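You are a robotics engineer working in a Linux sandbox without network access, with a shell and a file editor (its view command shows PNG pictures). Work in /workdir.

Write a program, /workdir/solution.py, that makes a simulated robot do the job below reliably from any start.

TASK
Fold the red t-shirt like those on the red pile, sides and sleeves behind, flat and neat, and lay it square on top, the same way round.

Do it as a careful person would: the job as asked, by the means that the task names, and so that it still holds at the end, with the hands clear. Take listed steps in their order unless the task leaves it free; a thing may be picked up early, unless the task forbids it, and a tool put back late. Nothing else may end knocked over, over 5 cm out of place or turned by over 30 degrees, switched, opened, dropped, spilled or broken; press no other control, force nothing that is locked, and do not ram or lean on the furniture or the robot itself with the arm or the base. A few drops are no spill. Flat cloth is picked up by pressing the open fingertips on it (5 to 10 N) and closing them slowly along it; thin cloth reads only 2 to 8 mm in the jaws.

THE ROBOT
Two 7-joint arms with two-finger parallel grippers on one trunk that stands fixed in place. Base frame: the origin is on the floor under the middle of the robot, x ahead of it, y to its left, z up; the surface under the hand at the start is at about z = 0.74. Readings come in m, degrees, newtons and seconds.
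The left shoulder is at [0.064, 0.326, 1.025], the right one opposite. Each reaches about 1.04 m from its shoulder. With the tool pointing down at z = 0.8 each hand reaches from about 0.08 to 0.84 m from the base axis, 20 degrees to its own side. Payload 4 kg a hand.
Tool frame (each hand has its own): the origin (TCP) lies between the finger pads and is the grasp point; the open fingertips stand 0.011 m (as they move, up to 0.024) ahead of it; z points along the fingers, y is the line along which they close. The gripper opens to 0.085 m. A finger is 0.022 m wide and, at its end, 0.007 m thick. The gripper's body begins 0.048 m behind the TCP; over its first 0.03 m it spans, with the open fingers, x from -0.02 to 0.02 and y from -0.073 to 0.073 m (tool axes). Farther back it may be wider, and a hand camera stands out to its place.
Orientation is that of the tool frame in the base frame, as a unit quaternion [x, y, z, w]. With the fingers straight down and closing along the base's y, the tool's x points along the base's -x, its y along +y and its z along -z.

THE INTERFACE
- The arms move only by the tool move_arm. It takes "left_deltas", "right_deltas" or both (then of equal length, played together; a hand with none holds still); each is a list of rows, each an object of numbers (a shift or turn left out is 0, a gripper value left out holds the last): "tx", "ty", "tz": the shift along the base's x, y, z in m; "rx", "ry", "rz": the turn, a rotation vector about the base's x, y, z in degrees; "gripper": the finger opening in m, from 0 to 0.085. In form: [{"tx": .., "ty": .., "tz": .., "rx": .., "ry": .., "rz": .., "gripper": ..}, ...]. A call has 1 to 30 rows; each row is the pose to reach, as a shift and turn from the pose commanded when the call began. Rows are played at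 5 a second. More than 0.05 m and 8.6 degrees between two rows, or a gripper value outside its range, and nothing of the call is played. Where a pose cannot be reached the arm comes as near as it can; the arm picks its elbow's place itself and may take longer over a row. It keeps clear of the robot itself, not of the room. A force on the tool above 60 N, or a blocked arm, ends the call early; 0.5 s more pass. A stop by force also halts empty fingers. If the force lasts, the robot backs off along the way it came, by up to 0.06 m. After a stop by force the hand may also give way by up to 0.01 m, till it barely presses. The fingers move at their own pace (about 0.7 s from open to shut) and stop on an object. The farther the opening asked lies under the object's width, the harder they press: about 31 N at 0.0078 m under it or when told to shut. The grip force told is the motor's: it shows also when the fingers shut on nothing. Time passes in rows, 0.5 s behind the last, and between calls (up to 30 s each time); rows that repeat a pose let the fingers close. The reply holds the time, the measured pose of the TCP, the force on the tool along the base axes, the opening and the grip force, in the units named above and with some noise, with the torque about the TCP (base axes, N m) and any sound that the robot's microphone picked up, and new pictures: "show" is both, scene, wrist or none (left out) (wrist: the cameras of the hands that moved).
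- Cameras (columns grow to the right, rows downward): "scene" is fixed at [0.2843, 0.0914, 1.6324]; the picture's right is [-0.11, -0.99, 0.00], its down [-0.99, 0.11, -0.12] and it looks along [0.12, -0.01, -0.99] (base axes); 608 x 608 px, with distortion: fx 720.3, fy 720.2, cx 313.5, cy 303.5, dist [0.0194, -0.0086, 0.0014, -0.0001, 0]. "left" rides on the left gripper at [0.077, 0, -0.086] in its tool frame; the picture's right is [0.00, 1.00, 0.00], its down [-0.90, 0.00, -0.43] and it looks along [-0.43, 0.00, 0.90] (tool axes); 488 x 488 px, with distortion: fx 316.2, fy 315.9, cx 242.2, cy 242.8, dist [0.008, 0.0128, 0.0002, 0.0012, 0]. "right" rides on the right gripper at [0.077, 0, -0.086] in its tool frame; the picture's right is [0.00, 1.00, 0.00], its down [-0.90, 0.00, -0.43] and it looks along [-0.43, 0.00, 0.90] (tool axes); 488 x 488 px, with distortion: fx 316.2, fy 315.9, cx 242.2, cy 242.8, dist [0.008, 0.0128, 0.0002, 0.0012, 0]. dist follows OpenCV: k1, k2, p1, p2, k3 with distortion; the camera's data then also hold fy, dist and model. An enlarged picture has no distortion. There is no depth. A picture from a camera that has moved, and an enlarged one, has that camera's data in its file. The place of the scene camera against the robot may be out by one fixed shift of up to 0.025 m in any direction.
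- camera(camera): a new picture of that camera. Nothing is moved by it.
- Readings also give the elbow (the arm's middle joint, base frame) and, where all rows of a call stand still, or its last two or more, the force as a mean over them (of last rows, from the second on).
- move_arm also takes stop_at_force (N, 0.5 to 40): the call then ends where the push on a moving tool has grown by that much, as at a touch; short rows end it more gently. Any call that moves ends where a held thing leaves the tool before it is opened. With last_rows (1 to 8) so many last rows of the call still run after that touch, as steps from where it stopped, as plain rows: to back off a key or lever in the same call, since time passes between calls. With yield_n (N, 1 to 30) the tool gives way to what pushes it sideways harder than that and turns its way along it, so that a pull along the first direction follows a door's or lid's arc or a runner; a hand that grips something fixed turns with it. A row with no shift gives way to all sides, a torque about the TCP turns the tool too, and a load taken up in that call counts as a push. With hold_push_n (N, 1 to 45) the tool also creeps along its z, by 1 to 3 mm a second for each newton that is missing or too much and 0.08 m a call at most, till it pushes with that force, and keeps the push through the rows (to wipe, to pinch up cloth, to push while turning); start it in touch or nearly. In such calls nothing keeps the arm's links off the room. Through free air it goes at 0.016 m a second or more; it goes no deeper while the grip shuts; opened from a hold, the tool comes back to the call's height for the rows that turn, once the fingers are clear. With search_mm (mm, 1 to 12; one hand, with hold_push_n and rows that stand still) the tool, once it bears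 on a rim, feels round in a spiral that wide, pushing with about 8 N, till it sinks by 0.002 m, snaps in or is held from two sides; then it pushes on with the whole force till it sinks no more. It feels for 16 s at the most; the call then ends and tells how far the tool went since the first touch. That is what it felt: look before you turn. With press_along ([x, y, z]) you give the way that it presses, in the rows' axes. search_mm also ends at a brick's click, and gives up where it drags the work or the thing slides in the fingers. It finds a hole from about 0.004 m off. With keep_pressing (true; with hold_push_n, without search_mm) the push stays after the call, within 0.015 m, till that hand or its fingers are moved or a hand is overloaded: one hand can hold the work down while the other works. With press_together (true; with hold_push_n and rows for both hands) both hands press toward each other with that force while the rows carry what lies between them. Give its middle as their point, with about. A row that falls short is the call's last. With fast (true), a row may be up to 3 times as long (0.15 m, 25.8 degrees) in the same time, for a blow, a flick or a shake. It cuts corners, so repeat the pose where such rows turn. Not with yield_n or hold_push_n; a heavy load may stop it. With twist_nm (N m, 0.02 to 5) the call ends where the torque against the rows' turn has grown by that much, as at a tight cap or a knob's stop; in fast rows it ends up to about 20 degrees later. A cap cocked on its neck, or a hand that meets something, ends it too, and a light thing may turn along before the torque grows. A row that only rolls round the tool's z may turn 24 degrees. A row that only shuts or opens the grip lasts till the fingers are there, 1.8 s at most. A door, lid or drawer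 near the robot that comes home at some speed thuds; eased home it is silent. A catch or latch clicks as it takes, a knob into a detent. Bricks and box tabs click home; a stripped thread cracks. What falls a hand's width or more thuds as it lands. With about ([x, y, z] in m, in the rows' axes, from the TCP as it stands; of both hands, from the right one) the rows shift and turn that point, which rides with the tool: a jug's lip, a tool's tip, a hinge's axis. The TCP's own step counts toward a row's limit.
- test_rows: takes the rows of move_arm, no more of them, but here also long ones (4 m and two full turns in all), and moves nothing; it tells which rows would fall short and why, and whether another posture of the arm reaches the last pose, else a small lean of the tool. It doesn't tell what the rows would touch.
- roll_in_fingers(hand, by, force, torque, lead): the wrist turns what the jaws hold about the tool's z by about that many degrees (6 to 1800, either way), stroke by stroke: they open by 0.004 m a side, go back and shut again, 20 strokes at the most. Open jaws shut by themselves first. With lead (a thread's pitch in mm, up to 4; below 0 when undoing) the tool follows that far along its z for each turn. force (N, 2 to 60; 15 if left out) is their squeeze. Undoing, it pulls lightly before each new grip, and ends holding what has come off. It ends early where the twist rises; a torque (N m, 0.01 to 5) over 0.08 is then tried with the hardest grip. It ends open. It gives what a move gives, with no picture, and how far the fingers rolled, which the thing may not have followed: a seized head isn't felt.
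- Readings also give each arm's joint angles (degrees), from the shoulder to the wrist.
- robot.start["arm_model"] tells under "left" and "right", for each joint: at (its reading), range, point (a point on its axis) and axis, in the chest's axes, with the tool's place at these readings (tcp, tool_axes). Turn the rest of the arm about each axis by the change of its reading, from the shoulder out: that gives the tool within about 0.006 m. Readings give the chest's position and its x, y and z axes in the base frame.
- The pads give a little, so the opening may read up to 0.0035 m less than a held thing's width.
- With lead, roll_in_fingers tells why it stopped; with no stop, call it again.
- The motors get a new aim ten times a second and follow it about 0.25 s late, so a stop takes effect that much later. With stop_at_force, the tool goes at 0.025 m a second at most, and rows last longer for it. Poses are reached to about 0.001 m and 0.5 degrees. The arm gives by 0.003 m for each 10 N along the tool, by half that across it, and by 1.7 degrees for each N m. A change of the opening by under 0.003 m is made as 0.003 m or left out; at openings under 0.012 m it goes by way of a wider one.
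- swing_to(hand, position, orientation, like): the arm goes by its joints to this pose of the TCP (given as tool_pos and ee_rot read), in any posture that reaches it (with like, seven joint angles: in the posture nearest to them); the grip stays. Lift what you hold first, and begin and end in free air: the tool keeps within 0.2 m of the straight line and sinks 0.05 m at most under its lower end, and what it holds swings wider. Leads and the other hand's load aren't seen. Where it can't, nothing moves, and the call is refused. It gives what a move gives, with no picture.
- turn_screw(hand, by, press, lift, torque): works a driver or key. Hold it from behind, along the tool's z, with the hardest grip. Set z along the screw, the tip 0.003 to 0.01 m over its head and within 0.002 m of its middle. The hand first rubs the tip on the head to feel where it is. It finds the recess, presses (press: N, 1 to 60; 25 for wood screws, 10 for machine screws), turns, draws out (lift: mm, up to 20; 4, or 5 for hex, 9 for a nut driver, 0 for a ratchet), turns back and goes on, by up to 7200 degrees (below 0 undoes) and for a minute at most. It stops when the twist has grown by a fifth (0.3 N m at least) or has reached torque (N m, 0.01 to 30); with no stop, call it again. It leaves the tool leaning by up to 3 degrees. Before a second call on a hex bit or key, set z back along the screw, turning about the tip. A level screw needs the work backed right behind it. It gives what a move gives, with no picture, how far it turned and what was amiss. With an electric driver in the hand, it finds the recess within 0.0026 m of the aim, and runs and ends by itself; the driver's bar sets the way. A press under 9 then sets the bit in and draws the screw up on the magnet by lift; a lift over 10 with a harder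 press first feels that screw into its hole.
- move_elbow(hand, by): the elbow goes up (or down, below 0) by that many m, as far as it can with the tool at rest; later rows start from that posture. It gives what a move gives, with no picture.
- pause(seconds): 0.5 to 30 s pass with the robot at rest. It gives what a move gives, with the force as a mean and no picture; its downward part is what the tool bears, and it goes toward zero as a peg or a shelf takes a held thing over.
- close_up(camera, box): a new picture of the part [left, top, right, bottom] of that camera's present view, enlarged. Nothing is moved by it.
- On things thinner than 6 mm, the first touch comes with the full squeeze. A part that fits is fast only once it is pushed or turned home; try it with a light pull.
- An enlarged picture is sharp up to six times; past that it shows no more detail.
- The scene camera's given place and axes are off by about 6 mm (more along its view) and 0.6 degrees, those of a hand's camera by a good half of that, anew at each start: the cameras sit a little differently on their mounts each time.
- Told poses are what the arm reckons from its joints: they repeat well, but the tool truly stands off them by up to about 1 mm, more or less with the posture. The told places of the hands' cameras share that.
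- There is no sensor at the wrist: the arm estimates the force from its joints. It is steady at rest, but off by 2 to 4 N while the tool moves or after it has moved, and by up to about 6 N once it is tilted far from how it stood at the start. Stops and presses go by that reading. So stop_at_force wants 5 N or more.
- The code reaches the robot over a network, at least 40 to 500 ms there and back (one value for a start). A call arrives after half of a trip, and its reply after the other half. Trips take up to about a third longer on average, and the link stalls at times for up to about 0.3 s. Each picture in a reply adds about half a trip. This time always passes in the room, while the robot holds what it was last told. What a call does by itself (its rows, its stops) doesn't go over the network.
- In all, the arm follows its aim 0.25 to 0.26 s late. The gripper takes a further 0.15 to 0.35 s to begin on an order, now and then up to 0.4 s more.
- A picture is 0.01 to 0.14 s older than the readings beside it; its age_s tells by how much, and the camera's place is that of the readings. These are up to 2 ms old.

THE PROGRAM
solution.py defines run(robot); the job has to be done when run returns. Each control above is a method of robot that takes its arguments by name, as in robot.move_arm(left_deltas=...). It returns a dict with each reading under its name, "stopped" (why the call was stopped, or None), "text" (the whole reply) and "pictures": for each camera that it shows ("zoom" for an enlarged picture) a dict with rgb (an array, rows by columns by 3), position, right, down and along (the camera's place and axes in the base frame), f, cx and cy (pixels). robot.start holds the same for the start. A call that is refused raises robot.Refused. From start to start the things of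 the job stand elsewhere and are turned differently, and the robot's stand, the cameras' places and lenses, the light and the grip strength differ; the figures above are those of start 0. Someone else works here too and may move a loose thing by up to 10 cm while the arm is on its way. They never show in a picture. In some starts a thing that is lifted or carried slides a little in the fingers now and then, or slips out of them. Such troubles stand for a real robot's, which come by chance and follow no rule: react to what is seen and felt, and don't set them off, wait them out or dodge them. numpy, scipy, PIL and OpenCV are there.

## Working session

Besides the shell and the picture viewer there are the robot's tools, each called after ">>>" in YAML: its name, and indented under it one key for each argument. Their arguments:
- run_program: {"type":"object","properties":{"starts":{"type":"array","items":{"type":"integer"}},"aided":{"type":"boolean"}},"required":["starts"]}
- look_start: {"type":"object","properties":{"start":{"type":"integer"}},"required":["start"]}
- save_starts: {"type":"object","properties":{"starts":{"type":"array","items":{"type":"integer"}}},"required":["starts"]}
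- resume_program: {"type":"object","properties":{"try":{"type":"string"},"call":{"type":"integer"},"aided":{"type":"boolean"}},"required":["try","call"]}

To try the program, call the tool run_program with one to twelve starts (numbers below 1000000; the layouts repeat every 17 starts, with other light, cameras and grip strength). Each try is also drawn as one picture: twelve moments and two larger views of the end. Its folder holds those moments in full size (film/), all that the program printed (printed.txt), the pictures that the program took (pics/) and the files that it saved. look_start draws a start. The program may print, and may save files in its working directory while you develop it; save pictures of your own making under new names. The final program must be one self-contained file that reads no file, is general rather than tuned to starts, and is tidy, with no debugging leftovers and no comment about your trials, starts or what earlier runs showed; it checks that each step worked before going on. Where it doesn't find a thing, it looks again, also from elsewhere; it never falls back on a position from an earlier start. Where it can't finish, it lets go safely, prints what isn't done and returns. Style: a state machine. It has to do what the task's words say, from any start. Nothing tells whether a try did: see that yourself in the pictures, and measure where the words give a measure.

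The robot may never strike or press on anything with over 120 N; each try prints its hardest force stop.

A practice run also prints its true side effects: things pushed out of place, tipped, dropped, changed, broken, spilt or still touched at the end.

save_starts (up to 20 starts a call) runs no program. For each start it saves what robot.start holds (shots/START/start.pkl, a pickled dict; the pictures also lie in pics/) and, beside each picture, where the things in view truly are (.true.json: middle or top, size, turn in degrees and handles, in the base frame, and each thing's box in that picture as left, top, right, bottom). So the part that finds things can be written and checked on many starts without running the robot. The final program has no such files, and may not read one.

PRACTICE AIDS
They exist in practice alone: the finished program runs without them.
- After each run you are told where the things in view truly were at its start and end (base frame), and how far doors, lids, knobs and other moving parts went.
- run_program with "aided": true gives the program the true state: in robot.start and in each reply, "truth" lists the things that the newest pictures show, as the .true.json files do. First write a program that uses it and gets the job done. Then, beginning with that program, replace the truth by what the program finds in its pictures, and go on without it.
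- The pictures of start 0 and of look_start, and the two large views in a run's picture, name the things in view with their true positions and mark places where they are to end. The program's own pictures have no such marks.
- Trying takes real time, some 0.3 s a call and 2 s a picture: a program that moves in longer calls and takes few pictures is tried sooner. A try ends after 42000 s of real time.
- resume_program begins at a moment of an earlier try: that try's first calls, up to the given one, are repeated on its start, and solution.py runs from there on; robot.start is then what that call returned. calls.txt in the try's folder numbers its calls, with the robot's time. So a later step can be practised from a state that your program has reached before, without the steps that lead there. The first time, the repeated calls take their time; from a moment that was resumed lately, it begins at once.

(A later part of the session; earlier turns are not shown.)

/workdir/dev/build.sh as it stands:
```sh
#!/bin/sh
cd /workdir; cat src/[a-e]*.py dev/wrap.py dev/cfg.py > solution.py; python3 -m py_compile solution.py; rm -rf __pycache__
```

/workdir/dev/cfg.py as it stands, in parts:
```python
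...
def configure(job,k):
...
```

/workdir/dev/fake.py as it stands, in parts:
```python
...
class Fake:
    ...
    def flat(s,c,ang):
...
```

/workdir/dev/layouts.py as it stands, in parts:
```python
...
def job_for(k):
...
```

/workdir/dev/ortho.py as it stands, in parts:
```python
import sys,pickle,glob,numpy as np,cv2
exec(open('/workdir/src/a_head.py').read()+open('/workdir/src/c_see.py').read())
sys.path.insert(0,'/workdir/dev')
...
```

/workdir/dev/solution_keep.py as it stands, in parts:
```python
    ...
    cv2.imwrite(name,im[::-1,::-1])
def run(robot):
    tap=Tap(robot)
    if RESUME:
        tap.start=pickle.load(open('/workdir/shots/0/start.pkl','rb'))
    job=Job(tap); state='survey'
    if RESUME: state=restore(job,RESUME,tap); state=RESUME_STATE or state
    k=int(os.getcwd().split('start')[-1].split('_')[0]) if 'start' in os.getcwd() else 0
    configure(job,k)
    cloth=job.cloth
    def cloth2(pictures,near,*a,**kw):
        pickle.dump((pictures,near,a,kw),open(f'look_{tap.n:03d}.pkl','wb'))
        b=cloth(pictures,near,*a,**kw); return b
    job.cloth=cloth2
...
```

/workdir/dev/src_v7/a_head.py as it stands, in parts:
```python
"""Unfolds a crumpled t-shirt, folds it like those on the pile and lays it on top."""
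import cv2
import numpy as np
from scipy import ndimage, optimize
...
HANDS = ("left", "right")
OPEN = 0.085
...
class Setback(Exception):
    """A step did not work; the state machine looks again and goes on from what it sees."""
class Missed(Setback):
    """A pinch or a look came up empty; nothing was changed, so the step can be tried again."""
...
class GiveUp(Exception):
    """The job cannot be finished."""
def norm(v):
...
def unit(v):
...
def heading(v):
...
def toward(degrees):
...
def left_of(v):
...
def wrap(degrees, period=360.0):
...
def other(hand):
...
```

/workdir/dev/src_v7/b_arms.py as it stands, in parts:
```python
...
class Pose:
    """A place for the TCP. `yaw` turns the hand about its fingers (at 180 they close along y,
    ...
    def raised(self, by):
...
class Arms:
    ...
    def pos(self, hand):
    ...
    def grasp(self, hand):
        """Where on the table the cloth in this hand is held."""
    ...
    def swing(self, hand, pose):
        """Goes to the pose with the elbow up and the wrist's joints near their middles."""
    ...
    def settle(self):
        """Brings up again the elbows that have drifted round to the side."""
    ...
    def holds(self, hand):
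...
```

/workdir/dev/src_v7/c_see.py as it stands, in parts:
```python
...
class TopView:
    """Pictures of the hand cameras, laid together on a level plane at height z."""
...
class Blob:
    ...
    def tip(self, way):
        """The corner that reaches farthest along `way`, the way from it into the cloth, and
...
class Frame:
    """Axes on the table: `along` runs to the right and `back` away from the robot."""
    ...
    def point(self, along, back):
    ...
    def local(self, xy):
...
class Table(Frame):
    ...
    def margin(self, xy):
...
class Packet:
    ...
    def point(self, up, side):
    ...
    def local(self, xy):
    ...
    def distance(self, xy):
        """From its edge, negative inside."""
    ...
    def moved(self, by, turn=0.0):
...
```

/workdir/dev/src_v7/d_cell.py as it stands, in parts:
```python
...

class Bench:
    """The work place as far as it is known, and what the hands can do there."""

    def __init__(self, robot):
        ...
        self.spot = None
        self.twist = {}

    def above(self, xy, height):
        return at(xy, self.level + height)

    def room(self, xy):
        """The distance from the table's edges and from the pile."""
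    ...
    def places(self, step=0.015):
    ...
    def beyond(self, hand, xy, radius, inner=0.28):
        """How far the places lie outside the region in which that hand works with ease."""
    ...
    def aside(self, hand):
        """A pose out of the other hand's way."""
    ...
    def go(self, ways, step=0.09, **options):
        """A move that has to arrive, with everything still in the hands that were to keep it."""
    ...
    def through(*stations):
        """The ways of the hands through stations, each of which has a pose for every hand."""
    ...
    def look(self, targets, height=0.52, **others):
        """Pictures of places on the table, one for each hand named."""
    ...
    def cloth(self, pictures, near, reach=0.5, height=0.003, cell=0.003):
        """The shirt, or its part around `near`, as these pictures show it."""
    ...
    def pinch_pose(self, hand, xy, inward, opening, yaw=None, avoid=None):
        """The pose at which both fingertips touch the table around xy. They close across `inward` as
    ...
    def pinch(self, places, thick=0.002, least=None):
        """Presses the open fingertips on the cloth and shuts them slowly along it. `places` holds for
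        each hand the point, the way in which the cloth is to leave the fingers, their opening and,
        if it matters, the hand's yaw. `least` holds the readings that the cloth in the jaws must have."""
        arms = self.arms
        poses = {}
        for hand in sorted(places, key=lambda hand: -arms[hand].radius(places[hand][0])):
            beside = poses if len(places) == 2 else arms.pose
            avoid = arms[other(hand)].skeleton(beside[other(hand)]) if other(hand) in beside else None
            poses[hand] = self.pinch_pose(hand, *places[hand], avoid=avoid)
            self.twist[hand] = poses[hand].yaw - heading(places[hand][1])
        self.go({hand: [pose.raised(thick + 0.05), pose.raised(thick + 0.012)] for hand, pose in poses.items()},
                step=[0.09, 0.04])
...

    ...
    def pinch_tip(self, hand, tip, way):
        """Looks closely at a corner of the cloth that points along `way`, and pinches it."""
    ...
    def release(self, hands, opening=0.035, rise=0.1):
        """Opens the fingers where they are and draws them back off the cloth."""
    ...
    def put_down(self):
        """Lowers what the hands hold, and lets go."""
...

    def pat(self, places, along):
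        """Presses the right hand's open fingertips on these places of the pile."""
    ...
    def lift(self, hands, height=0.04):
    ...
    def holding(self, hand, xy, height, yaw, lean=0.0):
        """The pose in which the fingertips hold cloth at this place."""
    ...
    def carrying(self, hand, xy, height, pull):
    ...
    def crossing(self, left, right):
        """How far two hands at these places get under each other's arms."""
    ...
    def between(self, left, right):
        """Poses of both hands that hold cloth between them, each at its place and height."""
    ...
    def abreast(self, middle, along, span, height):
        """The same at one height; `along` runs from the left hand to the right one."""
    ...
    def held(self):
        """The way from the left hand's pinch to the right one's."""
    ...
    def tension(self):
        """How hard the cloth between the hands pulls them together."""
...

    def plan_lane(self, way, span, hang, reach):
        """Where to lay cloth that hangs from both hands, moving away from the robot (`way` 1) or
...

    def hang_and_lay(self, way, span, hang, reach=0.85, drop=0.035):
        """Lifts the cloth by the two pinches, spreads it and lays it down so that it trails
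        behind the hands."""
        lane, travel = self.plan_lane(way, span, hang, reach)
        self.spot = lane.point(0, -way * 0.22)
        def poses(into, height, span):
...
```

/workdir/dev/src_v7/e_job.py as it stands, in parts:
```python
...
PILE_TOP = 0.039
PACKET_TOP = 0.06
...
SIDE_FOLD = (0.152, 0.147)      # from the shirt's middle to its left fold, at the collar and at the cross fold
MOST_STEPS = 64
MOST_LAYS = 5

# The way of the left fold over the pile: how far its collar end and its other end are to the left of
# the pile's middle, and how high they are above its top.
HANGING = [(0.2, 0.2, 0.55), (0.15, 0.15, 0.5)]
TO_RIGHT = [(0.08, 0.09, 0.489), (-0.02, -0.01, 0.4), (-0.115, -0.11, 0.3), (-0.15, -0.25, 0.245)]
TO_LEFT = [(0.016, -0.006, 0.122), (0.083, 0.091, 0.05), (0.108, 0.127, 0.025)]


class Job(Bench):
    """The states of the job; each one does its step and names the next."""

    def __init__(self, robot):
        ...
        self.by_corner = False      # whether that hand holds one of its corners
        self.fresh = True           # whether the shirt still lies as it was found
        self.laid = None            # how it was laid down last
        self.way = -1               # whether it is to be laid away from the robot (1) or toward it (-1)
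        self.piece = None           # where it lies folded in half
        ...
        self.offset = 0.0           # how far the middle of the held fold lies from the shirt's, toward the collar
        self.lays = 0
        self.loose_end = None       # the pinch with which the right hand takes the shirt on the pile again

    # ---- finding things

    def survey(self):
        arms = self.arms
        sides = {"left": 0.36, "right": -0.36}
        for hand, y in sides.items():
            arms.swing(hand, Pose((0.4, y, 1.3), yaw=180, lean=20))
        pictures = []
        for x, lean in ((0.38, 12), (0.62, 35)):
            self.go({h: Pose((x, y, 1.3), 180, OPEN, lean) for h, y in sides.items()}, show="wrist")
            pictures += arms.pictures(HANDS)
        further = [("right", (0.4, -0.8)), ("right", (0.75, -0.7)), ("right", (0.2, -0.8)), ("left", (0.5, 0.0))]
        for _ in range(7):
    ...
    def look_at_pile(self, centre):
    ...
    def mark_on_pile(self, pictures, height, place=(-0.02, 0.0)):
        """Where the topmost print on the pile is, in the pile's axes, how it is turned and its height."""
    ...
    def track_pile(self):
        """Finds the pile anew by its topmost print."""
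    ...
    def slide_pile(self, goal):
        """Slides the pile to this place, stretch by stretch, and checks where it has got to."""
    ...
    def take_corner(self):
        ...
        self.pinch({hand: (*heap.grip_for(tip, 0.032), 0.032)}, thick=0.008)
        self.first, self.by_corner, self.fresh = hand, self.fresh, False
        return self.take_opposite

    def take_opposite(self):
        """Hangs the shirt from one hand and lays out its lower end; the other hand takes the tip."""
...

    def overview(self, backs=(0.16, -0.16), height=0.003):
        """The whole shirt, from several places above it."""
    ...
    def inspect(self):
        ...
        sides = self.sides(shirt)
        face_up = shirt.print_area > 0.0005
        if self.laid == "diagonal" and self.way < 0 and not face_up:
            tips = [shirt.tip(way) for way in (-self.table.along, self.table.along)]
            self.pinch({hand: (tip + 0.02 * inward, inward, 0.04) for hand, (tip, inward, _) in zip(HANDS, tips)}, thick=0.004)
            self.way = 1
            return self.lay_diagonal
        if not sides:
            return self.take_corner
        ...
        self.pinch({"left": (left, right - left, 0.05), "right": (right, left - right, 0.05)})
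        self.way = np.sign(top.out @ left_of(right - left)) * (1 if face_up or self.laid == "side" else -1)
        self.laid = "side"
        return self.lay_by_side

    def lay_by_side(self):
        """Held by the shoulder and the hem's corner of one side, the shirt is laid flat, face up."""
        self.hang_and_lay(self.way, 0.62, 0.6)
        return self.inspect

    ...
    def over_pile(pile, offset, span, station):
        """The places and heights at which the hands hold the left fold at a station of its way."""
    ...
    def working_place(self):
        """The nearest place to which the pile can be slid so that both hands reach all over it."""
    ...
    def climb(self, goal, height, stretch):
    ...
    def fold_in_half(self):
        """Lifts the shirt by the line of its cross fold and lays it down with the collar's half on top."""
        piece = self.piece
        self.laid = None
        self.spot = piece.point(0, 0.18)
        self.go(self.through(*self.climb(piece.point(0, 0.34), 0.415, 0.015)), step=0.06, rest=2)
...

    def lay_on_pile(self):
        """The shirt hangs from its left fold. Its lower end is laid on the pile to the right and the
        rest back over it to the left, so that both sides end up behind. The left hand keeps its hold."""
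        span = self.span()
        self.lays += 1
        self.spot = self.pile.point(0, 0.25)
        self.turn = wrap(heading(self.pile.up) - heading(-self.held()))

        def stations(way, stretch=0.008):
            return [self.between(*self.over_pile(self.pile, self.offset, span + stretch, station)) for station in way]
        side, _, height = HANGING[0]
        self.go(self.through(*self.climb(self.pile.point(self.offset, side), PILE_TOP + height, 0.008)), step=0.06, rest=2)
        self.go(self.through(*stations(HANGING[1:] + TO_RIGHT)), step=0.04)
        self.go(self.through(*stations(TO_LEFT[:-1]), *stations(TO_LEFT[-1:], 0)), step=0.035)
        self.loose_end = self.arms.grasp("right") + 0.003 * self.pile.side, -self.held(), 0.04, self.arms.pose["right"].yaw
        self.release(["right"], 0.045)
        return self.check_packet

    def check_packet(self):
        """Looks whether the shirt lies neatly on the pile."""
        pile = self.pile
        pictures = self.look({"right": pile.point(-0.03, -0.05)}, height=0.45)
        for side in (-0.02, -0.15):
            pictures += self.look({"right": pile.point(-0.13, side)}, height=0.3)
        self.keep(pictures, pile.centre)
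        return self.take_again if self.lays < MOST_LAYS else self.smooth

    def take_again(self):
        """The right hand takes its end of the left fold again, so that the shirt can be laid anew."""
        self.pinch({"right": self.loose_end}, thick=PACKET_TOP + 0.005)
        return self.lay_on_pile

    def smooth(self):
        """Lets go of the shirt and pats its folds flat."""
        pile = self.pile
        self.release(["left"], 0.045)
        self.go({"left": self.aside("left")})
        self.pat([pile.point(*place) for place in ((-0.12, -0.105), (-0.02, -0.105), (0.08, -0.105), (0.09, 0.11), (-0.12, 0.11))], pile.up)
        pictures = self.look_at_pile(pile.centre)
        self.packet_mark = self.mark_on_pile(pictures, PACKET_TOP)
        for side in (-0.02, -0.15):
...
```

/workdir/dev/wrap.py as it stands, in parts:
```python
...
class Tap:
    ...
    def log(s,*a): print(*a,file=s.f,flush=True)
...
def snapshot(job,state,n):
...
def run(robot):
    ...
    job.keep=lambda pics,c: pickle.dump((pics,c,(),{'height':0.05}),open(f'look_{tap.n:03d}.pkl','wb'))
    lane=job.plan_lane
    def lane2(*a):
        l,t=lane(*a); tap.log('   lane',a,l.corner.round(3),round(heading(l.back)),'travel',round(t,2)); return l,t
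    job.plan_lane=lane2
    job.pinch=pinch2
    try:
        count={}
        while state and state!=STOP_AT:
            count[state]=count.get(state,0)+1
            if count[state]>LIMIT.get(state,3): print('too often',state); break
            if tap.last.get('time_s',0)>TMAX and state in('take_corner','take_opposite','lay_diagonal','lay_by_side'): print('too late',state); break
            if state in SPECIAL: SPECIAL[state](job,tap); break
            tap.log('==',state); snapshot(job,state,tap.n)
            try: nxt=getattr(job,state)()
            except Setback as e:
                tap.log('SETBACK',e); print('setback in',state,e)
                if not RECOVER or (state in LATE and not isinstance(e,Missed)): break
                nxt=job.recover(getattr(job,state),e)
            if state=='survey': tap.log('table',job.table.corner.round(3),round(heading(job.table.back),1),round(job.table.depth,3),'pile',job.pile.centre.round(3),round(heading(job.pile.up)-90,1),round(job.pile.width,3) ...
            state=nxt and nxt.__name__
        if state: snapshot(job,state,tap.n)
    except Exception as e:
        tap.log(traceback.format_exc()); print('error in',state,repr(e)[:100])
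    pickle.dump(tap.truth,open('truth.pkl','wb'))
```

View /workdir/o.png

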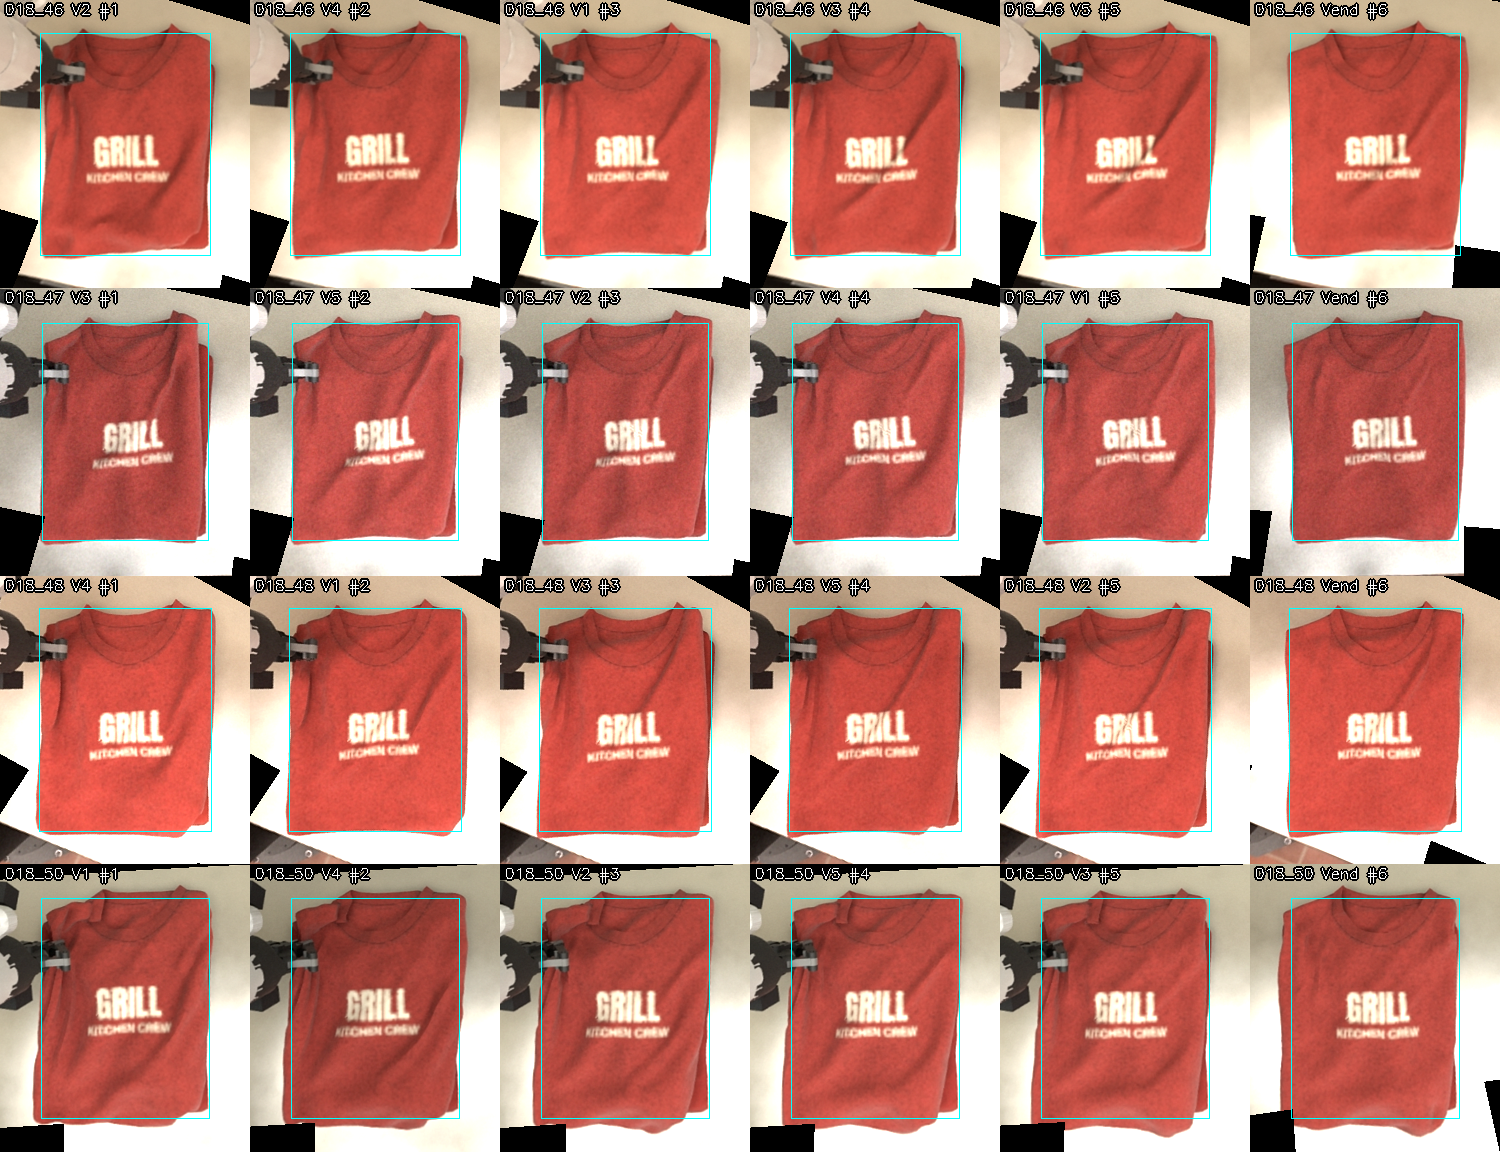

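```bash
cd /workdir; python3 - <<'E'
import re
p='src/d_cell.py'; s=open(p).read()
def rep(a,b,cnt=1):
    global s
    assert s.count(a)>=1,a
    s=s.replace(a,b,cnt)
rep("""        self.twist = {}

""","""        self.twist = {}
        self.misses = 0

""")
rep("""        if it matters, the hand's yaw. `least` holds the readings that the cloth in the jaws must have.\"\"\"
        arms = self.arms
""","""        if it matters, the hand's yaw. `least` holds the readings that the cloth in the jaws must have.
        After each miss the fingers are set a little farther into the cloth.\"\"\"
        arms = self.arms
""")
rep("""            poses[hand] = self.pinch_pose(hand, *places[hand], avoid=avoid)
            self.twist[hand] = poses[hand].yaw - heading(places[hand][1])
""","""            xy, inward, *rest = places[hand]
            poses[hand] = self.pinch_pose(hand, xy + 0.003 * self.misses * unit(inward), inward, *rest, avoid=avoid)
            self.twist[hand] = poses[hand].yaw - heading(inward)
""")
old=s[s.index("    def plan_lane("):s.index("    def hang_and_lay(")]
new='''    def plan_lane(self, way, span, hang, reach, later):
        """Where to lay cloth that hangs from both hands, moving away from the robot (`way` 1) or
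        toward it (-1). `later` tells how hard the next grips would be in such lanes. Gives a frame
        at the middle of the held edge and how far the hands can travel."""
        ends = dict(zip(HANDS, (-span / 2, span / 2)))
        overhang = {"left": 0.03, "right": 0.085}
        origins = self.places()
        plans = []
        for angle in range(-60, 61, 5):
            lanes = Frame(origins, toward(heading(self.table.back) + angle))
            cost = 0.0004 * abs(angle) + 1.5 * np.maximum(0.03 - self.room(lanes.point(0, -way * hang)), 0) + later(lanes)
            for hand, end in ends.items():
                for into, radius, inner, weight in ((0, reach, 0.28, 2), (0.29, 0.72, 0.28, 1), (hang - 0.08, 0.9, 0.22, 2),
                                                    (hang, 0.9, 0.22, 0.5), (hang / 2, 0, 0.28, 0.02)):
                    cost += weight * self.beyond(hand, lanes.point(end, -way * into), radius, inner)
                for extra, into in ((0.02, 0), (overhang[hand], 0.2), (overhang[hand] / 2, 0.4)):
                    rim = lanes.point(end + np.sign(end) * extra, -way * into)
                    may_hang = hand == "right" and way < 0 and into == 0
                    cost += ((0.6 if may_hang else 3) * np.maximum(0.025 - self.table.margin(rim), 0)
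                             + 3 * np.maximum(0.025 - self.pile.distance(rim), 0))
            cost += 3 * np.maximum(span / 2 + 0.1 - (self.pile.centre - origins) @ lanes.along, 0)
            plans.append((cost.min(), Frame(origins[cost.argmin()], lanes.back)))
        lane = min(plans, key=lambda plan: plan[0])[1]
        travels = np.arange(hang, 0.3, -0.01)
        excess = sum(self.beyond(hand, lane.point(end + 0 * travels, -way * travels), 0.92, 0.22) for hand, end in ends.items())
        return lane, travels[np.argmin(excess)]

'''
s=s.replace(old,new)
rep("def hang_and_lay(self, way, span, hang, reach=0.85, drop=0.035):","def hang_and_lay(self, way, span, hang, reach, drop, later):")
rep("self.plan_lane(way, span, hang, reach)","self.plan_lane(way, span, hang, reach, later)")
open(p,'w').write(s)
E
grep -n "def places" -A4 src/d_cell.py
```

```text
24:    def places(self, step=0.015):
25-        along, back = np.meshgrid(np.arange(0.0, 1.4, step), np.arange(0.0, self.table.depth, step))
26-        return self.table.point(along.ravel(), back.ravel())
27-
28-    def beyond(self, hand, xy, radius, inner=0.28):
```

```bash
cd /workdir; python3 - <<'E'
p='src/d_cell.py'; s=open(p).read()
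def rep(a,b,cnt=1):
    global s
    assert s.count(a)>=1,a
    s=s.replace(a,b,cnt)
old=s[s.index("    def plan_lane("):]
new='''    def plan_lane(self, lay, way, later):
        """Where to lay cloth that hangs from both hands, moving away from the robot (`way` 1) or
        toward it (-1). `later` tells how hard the next grips would be in such lanes. Gives a frame
        at the middle of the held edge and how far the hands can travel."""
        ends = dict(zip(HANDS, (-lay.span / 2, lay.span / 2)))
        flare = {"left": 0.03, "right": 0.085}
        origins = self.places()
        plans = []
        for angle in range(-60, 61, 5):
            lanes = Frame(origins, toward(heading(self.table.back) + angle))
            cost = 0.0004 * abs(angle) + 1.5 * np.maximum(0.03 - self.room(lanes.point(0, -way * lay.hang)), 0)
            for hand, end in ends.items():
                for into, radius, inner, weight in ((0, lay.reach, 0.28, 2), (0.29, 0.72, 0.28, 1),
                                                    (lay.hang - 0.08, 0.9, 0.22, 2), (lay.hang, 0.9, 0.22, 0.5),
                                                    (lay.hang / 2, 0, 0.28, 0.02)):
                    cost += weight * self.beyond(hand, lanes.point(end, -way * into), radius, inner)
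                for extra, into, weight in ((0.02, 0, 0.6 if lay.loose == hand else 3), (flare[hand], 0.2, 3),
                                            (flare[hand] / 2, 0.4, 3)):
                    rim = lanes.point(end + np.sign(end) * extra, -way * into)
                    cost += (weight * np.maximum(0.025 - self.table.margin(rim), 0)
                             + 3 * np.maximum(0.025 - self.pile.distance(rim), 0))
            cost += later(lanes) + 3 * np.maximum(lay.span / 2 + 0.1 - (self.pile.centre - origins) @ lanes.along, 0)
            plans.append((cost.min(), Frame(origins[cost.argmin()], lanes.back)))
        lane = min(plans, key=lambda plan: plan[0])[1]
        travels = np.arange(lay.hang, 0.3, -0.01)
        excess = sum(self.beyond(hand, lane.point(end + 0 * travels, -way * travels), 0.92, 0.22)
                     for hand, end in ends.items())
        return lane, travels[np.argmin(excess)]

    def hang_and_lay(self, lay, way, later):
        """Lifts the cloth by the two pinches, spreads it and lays it down so that it trails
        behind the hands."""
        lane, travel = self.plan_lane(lay, way, later)
        self.spot = lane.point(0, -way * 0.22)

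        def poses(into, height, span):
            return self.abreast(lane.point(0, -way * into), lane.along, span, height - 0.018)
        safe = min(lay.span, max(self.span() + 0.01, lay.span - 0.12))
        self.go(self.through(self.lift(HANDS), poses(travel, lay.hang, safe)), step=[0.04, 0.075],
                rest=2 * (safe == lay.span))
        for _ in range(2):
            if (self.span() > lay.span - 0.003 or not self.go(poses(travel, lay.hang, lay.span), 0.01, stop_at_force=6)
                    or self.tension() > 3.5):
                break
        span = self.span() - np.clip((self.tension() - 4) / 400, 0, 0.03)
        self.go(self.through(poses(travel - 0.03, lay.hang - 0.03, span), poses(min(travel - 0.04, 0.4), 0.41, span),
                             poses(0.04, lay.drop + 0.025, span), poses(0, lay.drop, span - 0.02)), step=0.055)
        self.release(HANDS)
'''
s=s.replace(old,new)
rep("np.arange(0.0, self.table.depth, step))","np.arange(-4 * step, self.table.depth, step))")
rep('''class Bench:''','''class Lay(NamedTuple):
    """How cloth is laid down from both hands."""
    span: float         # between the two pinches
    hang: float         # their height while it hangs
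    reach: float        # how far from its shoulder a hand may let go
    drop: float         # the height at which they let go
    loose: str = ""     # the hand whose end may hang over the table's edge


class Bench:''')
open(p,'w').write(s)
p='src/a_head.py'; s=open(p).read()
rep('''import cv2
''','''from typing import NamedTuple

import cv2
''')
open(p,'w').write(s)

p='src/e_job.py'; s=open(p).read()
rep('''MOST_STEPS = 64
MOST_LAYS = 5
''','''DIAGONAL = Lay(span=0.68, hang=0.56, reach=0.76, drop=0.07, loose="right")
SIDEWAYS = Lay(span=0.62, hang=0.6, reach=0.85, drop=0.035)

MOST_STEPS = 56                 # states in all
MOST_MISSES = 3                 # plain repeats of one step
MOST_SETBACKS = 7               # setbacks in a row
MOST_LAYS = 3                   # times that the folded shirt is laid on the pile before it is spread anew
MOST_FOLDS = 2                  # times that it is folded
''')
rep('''TO_RIGHT = [(0.08, 0.09, 0.489), (-0.02, -0.01, 0.4), (-0.115, -0.11, 0.3), (-0.15, -0.25, 0.245)]''',
    '''TO_RIGHT = [(0.08, 0.09, 0.489), (-0.02, 0.0, 0.395), (-0.11, -0.09, 0.29), (-0.15, -0.295, 0.24)]''')
rep('''        self.fresh = True           # whether the shirt still lies as it was found
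        self.laid = None            # how it was laid down last
''','''        self.spreads = 0            # how often it has been taken by a corner
''')
rep('''        self.lays = 0
        self.loose_end = None       # the pinch with which the right hand takes the shirt on the pile again
''','''        self.folds = 0
        self.lays = 0
        self.loose_end = None       # the pinch with which the right hand takes the shirt on the pile again
        self.fault = None           # what is amiss with the shirt on the pile
        self.failed = None          # the state that had the last setback
        self.setbacks = 0
''')
rep('''    def survey(self):
        arms = self.arms
        sides = {"left": 0.36, "right": -0.36}
        for hand, y in sides.items():
            arms.swing(hand, Pose((0.4, y, 1.3), yaw=180, lean=20))
        pictures = []
        for x, lean in ((0.38, 12), (0.62, 35)):
            self.go({h: Pose((x, y, 1.3), 180, OPEN, lean) for h, y in sides.items()}, show="wrist")
            pictures += arms.pictures(HANDS)
''','''    def scan(self):
        """Pictures of everything in front of the robot."""
        sides = {"left": 0.36, "right": -0.36}
        for hand, y in sides.items():
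            self.arms.swing(hand, Pose((0.4, y, 1.3), yaw=180, lean=20))
        pictures = []
        for x, lean in ((0.38, 12), (0.62, 35)):
            self.go({h: Pose((x, y, 1.3), 180, OPEN, lean) for h, y in sides.items()}, show="wrist")
            pictures += self.arms.pictures(HANDS)
        return pictures

    def survey(self):
        """Finds the table, the crumpled shirt and the pile."""
        pictures = self.scan()
''')
rep('''        self.first, self.by_corner, self.fresh = hand, self.fresh, False
''','''        self.spreads += 1
        self.first, self.by_corner = hand, self.spreads % 3 != 0
''')
old=s[s.index("    def take_opposite("):s.index("    def overview(")]
new='''    def plan_strip(self, first):
        """Where the lower end of the shirt that hangs from this hand is to land, and the way in
        which the hand goes on from there."""
        plans, tails = [], self.places()
        for angle in range(-45, 46, 15):
            way = toward(heading(self.table.along) + angle) * (-1 if first == "left" else 1)
            start, end = tails + TRAILING[0][0] * way, tails + TRAILING[-1][0] * way
            cost = (3 * (self.beyond(first, start, 0.81) + self.beyond(first, end, 0.8)
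                         + self.beyond(other(first), tails + 0.12 * way, 0.6))
                    + 4 * sum(np.maximum(gap - self.room(tails + run * way), 0)
                              for run, gap in ((-0.16, 0.06), (0, 0.14), (0.15, 0.12), (0.3, 0.08), (0.5, 0.05)))
                    + 0.1 * norm(tails + 0.2 * way - [0.45, 0]) + 0.002 * abs(angle))
            plans.append((cost.min(), tails[cost.argmin()], way))
        return min(plans, key=lambda plan: plan[0])[1:]

    def take_opposite(self):
        """Hangs the shirt from one hand and lays out its lower end; the other hand takes the tip.
        Unless the first hand surely has a corner, the same is done once more from that tip."""
        first, second = self.first, other(self.first)
        tail, way = self.plan_strip(first)
        self.spot = tail + 0.2 * way
        rising, hanging, *trailing = (self.carrying(first, tail + run * way, height, -way) for run, height in TRAILING)
        self.go({first: [self.arms.pose[first].raised(0.1 * (self.arms.pos(first)[2] < self.level + 0.3)), rising, hanging]},
                step=[0.05, 0.08, 0.03], rest=3)
        self.go({first: trailing}, step=[0.04, 0.05, 0.06])
        guess = tail + 0.1 * way
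        strip = self.cloth(self.look({second: guess}, height=0.33), guess, reach=0.3)
        self.pinch_tip(second, strip.tip(-way)[0], -way)
        if self.by_corner:
            return self.lay_diagonal
        self.release([first])
        self.go({first: self.aside(first)})
        self.first, self.by_corner = second, True
        return self.take_opposite

    def lay_diagonal(self):
        """Held by opposite corners and laid down, the shirt shows its collar and one whole side."""
        def shoulder_reach(lanes):
            return 3 * (self.beyond("left", lanes.point(-0.03, 0.45), 0.89) + self.beyond("right", lanes.point(0.03, 0.45), 0.89))
        self.hang_and_lay(DIAGONAL, -1, shoulder_reach)
        return self.inspect

'''
s=s.replace(old,new)
rep('''# The way of the left fold over the pile''','''# The way of the hand that the shirt hangs from: how far it is past the place where the lower end lands, and how high.
TRAILING = [(-0.16, 0.6), (-0.16, 0.812), (-0.06, 0.78), (0.16, 0.68), (0.64, 0.3)]

# The way of the left fold over the pile''')
rep('''        face_up = shirt.print_area > 0.0005
        if self.laid == "diagonal" and self.way < 0 and not face_up:
            tips = [shirt.tip(way) for way in (-self.table.along, self.table.along)]
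            self.pinch({hand: (tip + 0.02 * inward, inward, 0.04) for hand, (tip, inward, _) in zip(HANDS, tips)}, thick=0.004)
            self.way = 1
            return self.lay_diagonal
''','')
rep('''        self.way = np.sign(top.out @ left_of(right - left)) * (1 if face_up or self.laid == "side" else -1)
        self.laid = "side"
''','''        face_up = shirt.print_area > 0.0005
        self.way = int(np.sign(top.out @ left_of(right - left))) * (1 if face_up else -1)
''')
rep('''        self.hang_and_lay(self.way, 0.62, 0.6)
''','''        def edge_reach(lanes):
            far, near = (lanes.point(0, -self.way * into) for into in (-0.01, 0.45)[::self.way])
            return 2 * (self.beyond("left", far, 0.84) + self.beyond("right", near, 0.8) + self.crossing(far, near))
        self.hang_and_lay(SIDEWAYS, self.way, edge_reach)
''')
rep('''        piece = self.piece
        self.laid = None
''','''        piece = self.piece
''')
rep('''        self.lays = 0
        return self.lay_on_pile
''','''        self.folds, self.lays = self.folds + 1, 0
        return self.lay_on_pile
''')
old=s[s.index("    def lay_on_pile("):]
new='''    def lay_on_pile(self):
        """The shirt hangs from its left fold. Its lower end is laid on the pile to the right and the
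        rest back over it to the left, so that both sides end up behind. The left hand keeps its hold."""
        span = self.span()
        self.lays += 1
        self.turn = wrap(heading(self.pile.up) - heading(-self.held()))

        def stations(way, offset, stretch=0.008):
            return [self.between(*self.over_pile(self.pile, offset, span + stretch, station)) for station in way]
        side, _, height = HANGING[0]
        self.go(self.through(*self.climb(self.pile.point(self.offset - LAG, side), PILE_TOP + height, 0.008)), step=0.06, rest=2)
        self.go(self.through(*stations(HANGING[1:] + TO_RIGHT, self.offset - LAG)), step=0.04)
        self.go(self.through(*stations(TO_LEFT[:-1], self.offset), *stations(TO_LEFT[-1:], self.offset, 0)), step=0.035)
        self.loose_end = self.arms.grasp("right") + 0.003 * self.pile.side, -self.held(), 0.04, self.arms.pose["right"].yaw
        self.release(["right"], 0.045)
        return self.check_packet

    def judge_packet(self, pictures):
        """Notes what is amiss with the shirt on the pile. Gives how far it lies toward the collar's end."""
        pile = self.pile
        blobs = TopView(pictures, self.level + PACKET_TOP - 0.008, pile.centre - 0.35, pile.centre + 0.35, 0.002).blobs(self.table)
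        if not blobs:
            raise Missed("the pile is not in view")
        up, side = pile.local(blobs[0].outline)
        ends = np.maximum([up.max() - pile.length / 2, -up.min() - pile.length / 2], 0)
        edge = (side < 0) & (np.abs(up) < 0.4 * pile.length)
        bow = np.abs(side[edge] - np.polyval(np.polyfit(up[edge], side[edge], 1), up[edge])).max()
        mark = self.mark_on_pile(pictures, PACKET_TOP)
        self.note("judge", ends.round(3), np.round([side.max() - pile.width / 2, -side.min() - pile.width / 2, bow], 3), mark)
        if mark is None:
            self.fault = "its print does not show"
        elif ends.max() > 0.025 or np.abs(side).max() - pile.width / 2 > 0.022 or bow > 0.016:
            self.fault = "it sticks out over the pile"
        elif np.any(np.abs(mark[0] - self.pile_mark[0] - [0.01, 0]) > 0.024) or abs(mark[1] - self.pile_mark[1]) > 15:
            self.fault = "it does not lie square on the pile"
        else:
            self.fault = None
        return np.clip((ends[0] - ends[1]) / 2, -0.012, 0.012)

    def check_packet(self):
        """Looks whether the shirt lies neatly on the pile; if not, it is laid or even folded anew."""
        pictures = self.look({"right": self.pile.point(-0.03, -0.05)}, height=0.45)
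        self.keep(pictures, self.pile.centre)
        self.offset -= self.judge_packet(pictures)
        if self.fault and self.lays < MOST_LAYS:
            return self.take_again
        if self.fault and self.folds < MOST_FOLDS:
            raise Setback(f"the shirt is not folded neatly: {self.fault}")
        return self.smooth

    def take_again(self):
        """The right hand takes its end of the left fold again, so that the shirt can be laid anew."""
        self.pinch({"right": self.loose_end}, thick=PACKET_TOP + 0.005)
        return self.lay_on_pile

    def smooth(self):
        """Lets go of the shirt and pats its folds flat."""
        self.release(["left"], 0.045)
        self.go({"left": self.aside("left")})
        self.pat([self.pile.point(*place) for place in PATS], self.pile.up)
        return self.check_pile

    def check_pile(self):
        """Looks at the finished pile, and notes where its print is."""
        self.arms.settle()
        pictures = self.look_at_pile(self.pile.point(-0.02, -0.03 * self.misses))
        self.keep(pictures, self.pile.centre)
        self.judge_packet(pictures)
        self.packet_mark = self.mark_on_pile(pictures, PACKET_TOP)
        if self.packet_mark is None:
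            raise Missed("no print is in view on the pile")
        return self.return_pile

    def return_pile(self):
        """Slides the pile back to where it stood."""
        if self.setbacks:
            self.track_pile()
        self.slide_pile(self.home.centre)
        if norm(self.pile.centre - self.home.centre) > 0.05:
            raise GiveUp("the pile is not back in its place")
        if self.fault:
            raise GiveUp(f"the shirt is not folded neatly: {self.fault}")
        return None

    # ---- the state machine

    def recover(self):
        """Frees the hands after a setback and finds the shirt anew. A hand that still holds it goes
        on with it, if there is room."""
        arms = self.arms
        again = {self.survey: self.survey, self.make_room: self.make_room, self.smooth: self.check_pile,
                 self.check_pile: self.check_pile, self.return_pile: self.return_pile}.get(self.failed)
        keeper = next((hand for hand in HANDS if arms.holds(hand) and not again), None)
        for hand in HANDS:
            if hand != keeper:
                self.release([hand])
                arms.swing(hand, self.aside(hand))
        if again:
            return again
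        if keeper and self.setbacks < 3 and norm(self.pile.centre - self.berth.centre) < 0.04:
            self.first, self.by_corner = keeper, self.by_corner and self.failed == self.take_opposite
            return self.take_opposite
        if keeper:
            self.let_down(keeper, self.spot)
        self.slide_pile(self.berth.centre)
        self.spot = self.cloth(self.scan(), self.spot, reach=0.9, cell=0.004).centre
        return self.take_corner if keeper or self.failed == self.inspect else self.inspect

    def step(self, state):
        """Does one state, and gives the one that follows it."""
        try:
            following = state()
        except Setback as setback:
            print(f"{state.__name__}: {setback}")
            self.setbacks += 1
            if self.setbacks > MOST_SETBACKS:
                raise GiveUp(str(setback)) from setback
            if isinstance(setback, Missed) and self.misses < MOST_MISSES:
                self.misses += 1
                return state
            self.misses = 0
            self.failed = self.failed if state == self.recover else state
            return self.recover
        self.misses = 0
        self.setbacks *= state == self.recover
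        return following

    def run(self):
        state = self.survey
        for _ in range(MOST_STEPS):
            state = self.step(state)
            if state is None:
                return
        raise GiveUp("the shirt was not folded in the steps allowed")

    def wind_up(self):
        """Lets go of the shirt and leaves the pile where it belongs, as far as that can be done."""
        try:
            self.put_down()
            if self.home:
                self.slide_pile(self.home.centre)
        except Setback as setback:
            print(f"Not tidied up: {setback}.")
'''
s=s.replace(old,new)
rep('''

class Job(Bench):''','''LAG = 0.008                     # how far toward the cross fold it is held on its way to the right
PATS = [(-0.12, -0.105), (-0.02, -0.105), (0.08, -0.105), (0.09, 0.11), (-0.12, 0.11)]


class Job(Bench):''')
s=s.replace("(0.108, 0.127, 0.025)]\nLAG","(0.108, 0.127, 0.025)]\nLAG")
open(p,'w').write(s)
open('src/f_run.py','w').write('''

def run(robot):
    job = Job(robot)
    try:
        job.run()
    except GiveUp as reason:
        print(f"Not done: {reason}.")
        job.wind_up()
    else:
        print("The shirt lies folded on the pile.")
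''')
p='src/d_cell.py'; s=open(p).read()
rep('''    def pat(self''','''    def let_down(self, hand, xy):
        """Lifts what this hand holds, and lets it down on the table at this place."""
        pose = self.arms.pose[hand]
        self.go({hand: [pose.raised(max(self.level + 0.4 - pose.pos[2], 0)),
                        *(self.holding(hand, xy, height, pose.yaw) for height in (0.7, 0.1))]}, step=0.06)
        self.release([hand])

    def pat(self''')
open(p,'w').write(s)
E
sed -n 1,35p src/e_job.py
```

```text
# ---------------------------------------------------------------- the job

PILE_TOP = 0.039
PACKET_TOP = 0.06
HALF = 0.358                    # from the collar's points to the cross fold
SIDE_FOLD = (0.152, 0.147)      # from the shirt's middle to its left fold, at the collar and at the cross fold
DIAGONAL = Lay(span=0.68, hang=0.56, reach=0.76, drop=0.07, loose="right")
SIDEWAYS = Lay(span=0.62, hang=0.6, reach=0.85, drop=0.035)

MOST_STEPS = 56                 # states in all
MOST_MISSES = 3                 # plain repeats of one step
MOST_SETBACKS = 7               # setbacks in a row
MOST_LAYS = 3                   # times that the folded shirt is laid on the pile before it is spread anew
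MOST_FOLDS = 2                  # times that it is folded

# The way of the hand that the shirt hangs from: how far it is past the place where the lower end lands, and how high.
TRAILING = [(-0.16, 0.6), (-0.16, 0.812), (-0.06, 0.78), (0.16, 0.68), (0.64, 0.3)]

# The way of the left fold over the pile: how far its collar end and its other end are to the left of
# the pile's middle, and how high they are above its top.
HANGING = [(0.2, 0.2, 0.55), (0.15, 0.15, 0.5)]
TO_RIGHT = [(0.08, 0.09, 0.489), (-0.02, 0.0, 0.395), (-0.11, -0.09, 0.29), (-0.15, -0.295, 0.24)]
TO_LEFT = [(0.016, -0.006, 0.122), (0.083, 0.091, 0.05), (0.108, 0.127, 0.025)]
LAG = 0.008                     # how far toward the cross fold it is held on its way to the right
PATS = [(-0.12, -0.105), (-0.02, -0.105), (0.08, -0.105), (0.09, 0.11), (-0.12, 0.11)]


class Job(Bench):
    """The states of the job; each one does its step and names the next."""

    def __init__(self, robot):
        super().__init__(robot)
        self.home = None            # where the pile belongs
```

```bash
cd /workdir; python3 - <<'E'
p='src/e_job.py'; s=open(p).read()
s=s.replace('''        self.misses = 0
        self.setbacks *= state == self.recover
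        return following
''','''        self.misses = 0
        if state != self.recover:
            self.setbacks = 0
        return following
''')
s=s.replace('''        if self.setbacks:
            self.track_pile()
        self.slide_pile(self.home.centre)''','''        if self.setbacks:
            self.track_pile()
        self.slide_pile(self.home.centre)''')
open(p,'w').write(s)
p='dev/wrap.py'; s=open(p).read()
old=s[s.index("    lane=job.plan_lane\n"):]
new='''    lane=job.plan_lane
    def lane2(*a):
        l,t=lane(*a); tap.log('   lane',a[0].span,a[1],l.corner.round(3),round(heading(l.back)),'travel',round(t,2)); return l,t
    job.plan_lane=lane2
    job.pinch=pinch2
    step=job.step
    def step2(state):
        name=state.__name__
        if name in SPECIAL: SPECIAL[name](job,tap); return None
        if tap.last.get('time_s',0)>TMAX and name in('take_corner','take_opposite','lay_diagonal','lay_by_side'): print('too late',name); return None
        tap.log('==',name); snapshot(job,name,tap.n); n=job.setbacks
        nxt=step(state)
        if job.setbacks>n: tap.log('SETBACK')
        if name=='survey' and job.pile: tap.log('table',job.table.corner.round(3),round(heading(job.table.back),1),round(job.table.depth,3),'pile',job.pile.centre.round(3),round(heading(job.pile.up)-90,1),round(job.pile.width,3),round(job.pile.length,3),'print',round(job.print_area,4),'len',round(job.table.length,2))
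        return nxt
    job.step=step2
    if RESUME:
        job.survey=getattr(job,state)
    try:
        try: job.run()
        except GiveUp as reason:
            print(f"Not done: {reason}."); tap.log('GIVEUP',reason); job.wind_up()
        else: tap.log('END',job.fault)
    except Exception as e:
        tap.log(traceback.format_exc()); print('error',repr(e)[:100])
    pickle.dump(tap.truth,open('truth.pkl','wb'))
RESUME=None; RESUME_STATE=None; TMAX=300; FILM=True; SPECIAL={}
'''
s=s.replace(old,new); open(p,'w').write(s)
open('dev/cfg_main.py','w').write('def configure(job,k): pass\n')
E
cp dev/cfg_main.py dev/cfg.py; sh dev/build.sh; ls shots/15/pics 2>/dev/null; ls runs | grep 'start15\|start32\|start49'; cat > dev/plans.py <<'E'
exec(open('/workdir/dev/layouts.py').read())
for k in map(int,sys.argv[1:]):
    j=job_for(k); out=[]
    if k==7: j.pile=j.berth=j.pile.moved(np.array([0.01,-0.245]))
    tail,way=j.plan_strip('left')
    got=[]
    def hl(lay,way,later): got.append(j.plan_lane(lay,way,later))
    j.hang_and_lay=hl; j.lay_diagonal(); j.way=1; j.lay_by_side()
    (d,td),(s,ts)=got; R_,L_=j.arms['right'],j.arms['left']
    end=tail+0.64*way
    print(f"{k:2} near {j.table.corner.round(2)} strip {tail.round(2)} {heading(way):.0f} endmargin {j.table.margin(end):.2f} rL {L_.radius(end):.2f} | diag {d.corner.round(2)} {heading(d.back):.0f} t{td:.2f} shoulder r {R_.radius(d.point(0.03,0.45)):.2f} Rend margin {j.table.margin(d.point(0.36,0)):.2f} x {d.point(0.34,0)[0]:.2f} | side {s.corner.round(2)} {heading(s.back):.0f} t{ts:.2f} rR {R_.radius(s.point(0.31,0)):.2f} | work {(j.working_place().centre-j.pile.centre).round(2)}")
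E
python3 dev/plans.py 0 1 2 3 4 5 6 7 8 9 10 11 12 13 14 15 16; grep -h lane runs/018_start{34,37,39,40,42,46,47,48,50}/log.txt
```

```text
000_left.json
000_left.png
000_left.true.json
000_right.json
000_right.png
000_right.true.json
000_scene.json
000_scene.png
000_scene.true.json
005_start15
009_start15
015_start15
 0 near [0.21 0.69] strip [ 0.45 -0.03] 90 endmargin 0.08 rL 0.48 | diag [0.28 0.2 ] -0 t0.56 shoulder r 0.84 Rend margin 0.08 x 0.28 | side [0.85 0.18] 5 t0.57 rR 0.84 | work [-0.    0.04]
 1 near [0.36 0.75] strip [ 0.46 -0.04] 75 endmargin 0.18 rL 0.62 | diag [0.36 0.36] -5 t0.53 shoulder r 0.97 Rend margin -0.03 x 0.33 | side [0.87 0.36] 10 t0.60 rR 0.94 | work [0. 0.]
 2 near [0.26 0.25] strip [ 0.41 -0.25] 60 endmargin -0.06 rL 0.67 | diag [ 0.29 -0.19] 0 t0.56 shoulder r 0.69 Rend margin 0.03 x 0.29 | side [ 0.83 -0.1 ] 15 t0.55 rR 0.85 | work [-0.04  0.42]
 3 near [0.21 0.6 ] strip [ 0.45 -0.02] 90 endmargin -0.03 rL 0.49 | diag [0.3  0.18] 4 t0.55 shoulder r 0.86 Rend margin 0.12 x 0.32 | side [0.85 0.17] 4 t0.57 rR 0.84 | work [-0.01  0.04]
 4 near [0.2 0.3] strip [ 0.37 -0.26] 90 endmargin -0.09 rL 0.31 | diag [ 0.32 -0.12] 0 t0.55 shoulder r 0.74 Rend margin 0.12 x 0.33 | side [ 0.8  -0.04] 16 t0.52 rR 0.82 | work [-0.    0.34]
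 5 near [0.21 0.7 ] strip [0.39 0.08] 105 endmargin -0.00 rL 0.41 | diag [0.27 0.31] -0 t0.56 shoulder r 0.90 Rend margin 0.06 x 0.27 | side [0.84 0.28] 5 t0.60 rR 0.86 | work [0. 0.]
 6 near [0.31 0.72] strip [ 0.46 -0.03] 90 endmargin 0.11 rL 0.49 | diag [0.34 0.26] -5 t0.56 shoulder r 0.89 Rend margin -0.00 x 0.31 | side [0.85 0.24] 5 t0.60 rR 0.85 | work [-0.01  0.04]
 7 near [0.25 1.05] strip [0.39 0.06] 90 endmargin 0.14 rL 0.49 | diag [0.28 0.33] 0 t0.56 shoulder r 0.92 Rend margin 0.03 x 0.28 | side [0.87 0.28] 5 t0.60 rR 0.89 | work [0. 0.]
 8 near [0.25 0.55] strip [ 0.45 -0.02] 90 endmargin -0.07 rL 0.49 | diag [0.36 0.16] 0 t0.56 shoulder r 0.88 Rend margin 0.10 x 0.36 | side [0.87 0.18] 5 t0.59 rR 0.86 | work [-0.01  0.06]
 9 near [0.26 0.56] strip [ 0.45 -0.16] 90 endmargin 0.08 rL 0.42 | diag [0.31 0.14] -0 t0.56 shoulder r 0.83 Rend margin 0.06 x 0.31 | side [0.87 0.15] 5 t0.58 rR 0.85 | work [-0.02  0.16]
10 near [0.36 0.45] strip [ 0.51 -0.18] 90 endmargin -0.01 rL 0.46 | diag [ 0.39 -0.  ] 0 t0.56 shoulder r 0.83 Rend margin 0.03 x 0.39 | side [0.87 0.07] 0 t0.59 rR 0.81 | work [-0.04  0.39]
11 near [0.21 0.7 ] strip [0.34 0.07] 75 endmargin 0.01 rL 0.57 | diag [0.27 0.31] 0 t0.56 shoulder r 0.90 Rend margin 0.06 x 0.27 | side [0.84 0.29] 5 t0.60 rR 0.87 | work [0. 0.]
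12 near [0.21 0.49] strip [ 0.45 -0.09] 90 endmargin -0.06 rL 0.44 | diag [0.33 0.1 ] 0 t0.55 shoulder r 0.83 Rend margin 0.12 x 0.33 | side [0.87 0.1 ] 0 t0.60 rR 0.82 | work [-0.    0.14]
13 near [0.22 0.4 ] strip [ 0.44 -0.2 ] 90 endmargin -0.04 rL 0.40 | diag [0.34 0.01] -0 t0.53 shoulder r 0.79 Rend margin 0.12 x 0.34 | side [0.85 0.04] 4 t0.54 rR 0.82 | work [-0.03  0.17]
14 near [0.3  0.49] strip [ 0.45 -0.15] 90 endmargin 0.01 rL 0.42 | diag [0.36 0.1 ] -5 t0.56 shoulder r 0.83 Rend margin 0.03 x 0.33 | side [0.87 0.13] 5 t0.57 rR 0.85 | work [-0.01  0.15]
15 near [0.78 0.14] strip [ 0.53 -0.35] 60 endmargin -0.09 rL 0.80 | diag [ 0.36 -0.2 ] -15 t0.48 shoulder r 0.73 Rend margin 0.12 x 0.27 | side [ 0.88 -0.34] 0 t0.60 rR 0.88 | work [0.3  0.36]
16 near [0.36 0.65] strip [ 0.5  -0.06] 90 endmargin 0.06 rL 0.51 | diag [0.37 0.2 ] -5 t0.56 shoulder r 0.88 Rend margin -0.02 x 0.34 | side [0.87 0.15] 5 t0.57 rR 0.85 | work [-0.03  0.15]
   lane (-1, 0.68, 0.56, 0.76) [0.277 0.215] 0 travel 0.56
   lane (np.float64(1.0), 0.62, 0.6, 0.85) [0.847 0.185] 5 travel 0.57
   lane (-1, 0.68, 0.56, 0.76) [0.28  0.208] 0 travel 0.56
   lane (np.float64(1.0), 0.62, 0.6, 0.85) [0.85  0.181] 5 travel 0.57
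   lane (-1, 0.68, 0.56, 0.76) [0.304 0.31 ] -1 travel 0.56
   lane (np.float64(1.0), 0.62, 0.6, 0.85) [0.844 0.273] 4 travel 0.6
   lane (-1, 0.68, 0.56, 0.76) [0.347 0.224] -5 travel 0.56
   lane (np.float64(1.0), 0.62, 0.6, 0.85) [0.857 0.224] 5 travel 0.6
   lane (-1, 0.68, 0.56, 0.76) [0.359 0.16 ] 0 travel 0.56
   lane (np.float64(1.0), 0.62, 0.6, 0.85) [0.869 0.19 ] 5 travel 0.59
   lane (-1, 0.68, 0.56, 0.76) [0.326 0.1  ] 0 travel 0.55
   lane (np.float64(1.0), 0.62, 0.6, 0.85) [0.866 0.112] 0 travel 0.6
   lane (-1, 0.68, 0.56, 0.76) [0.345 0.013] 0 travel 0.53
   lane (np.float64(1.0), 0.62, 0.6, 0.85) [0.84  0.043] 5 travel 0.53
   lane (-1, 0.68, 0.56, 0.76) [0.336 0.095] 0 travel 0.56
   lane (np.float64(1.0), 0.62, 0.6, 0.85) [0.861 0.107] 0 travel 0.6
   lane (-1, 0.68, 0.56, 0.76) [0.383 0.168] 0 travel 0.56
   lane (np.float64(1.0), 0.62, 0.6, 0.85) [0.863 0.155] 5 travel 0.57
```

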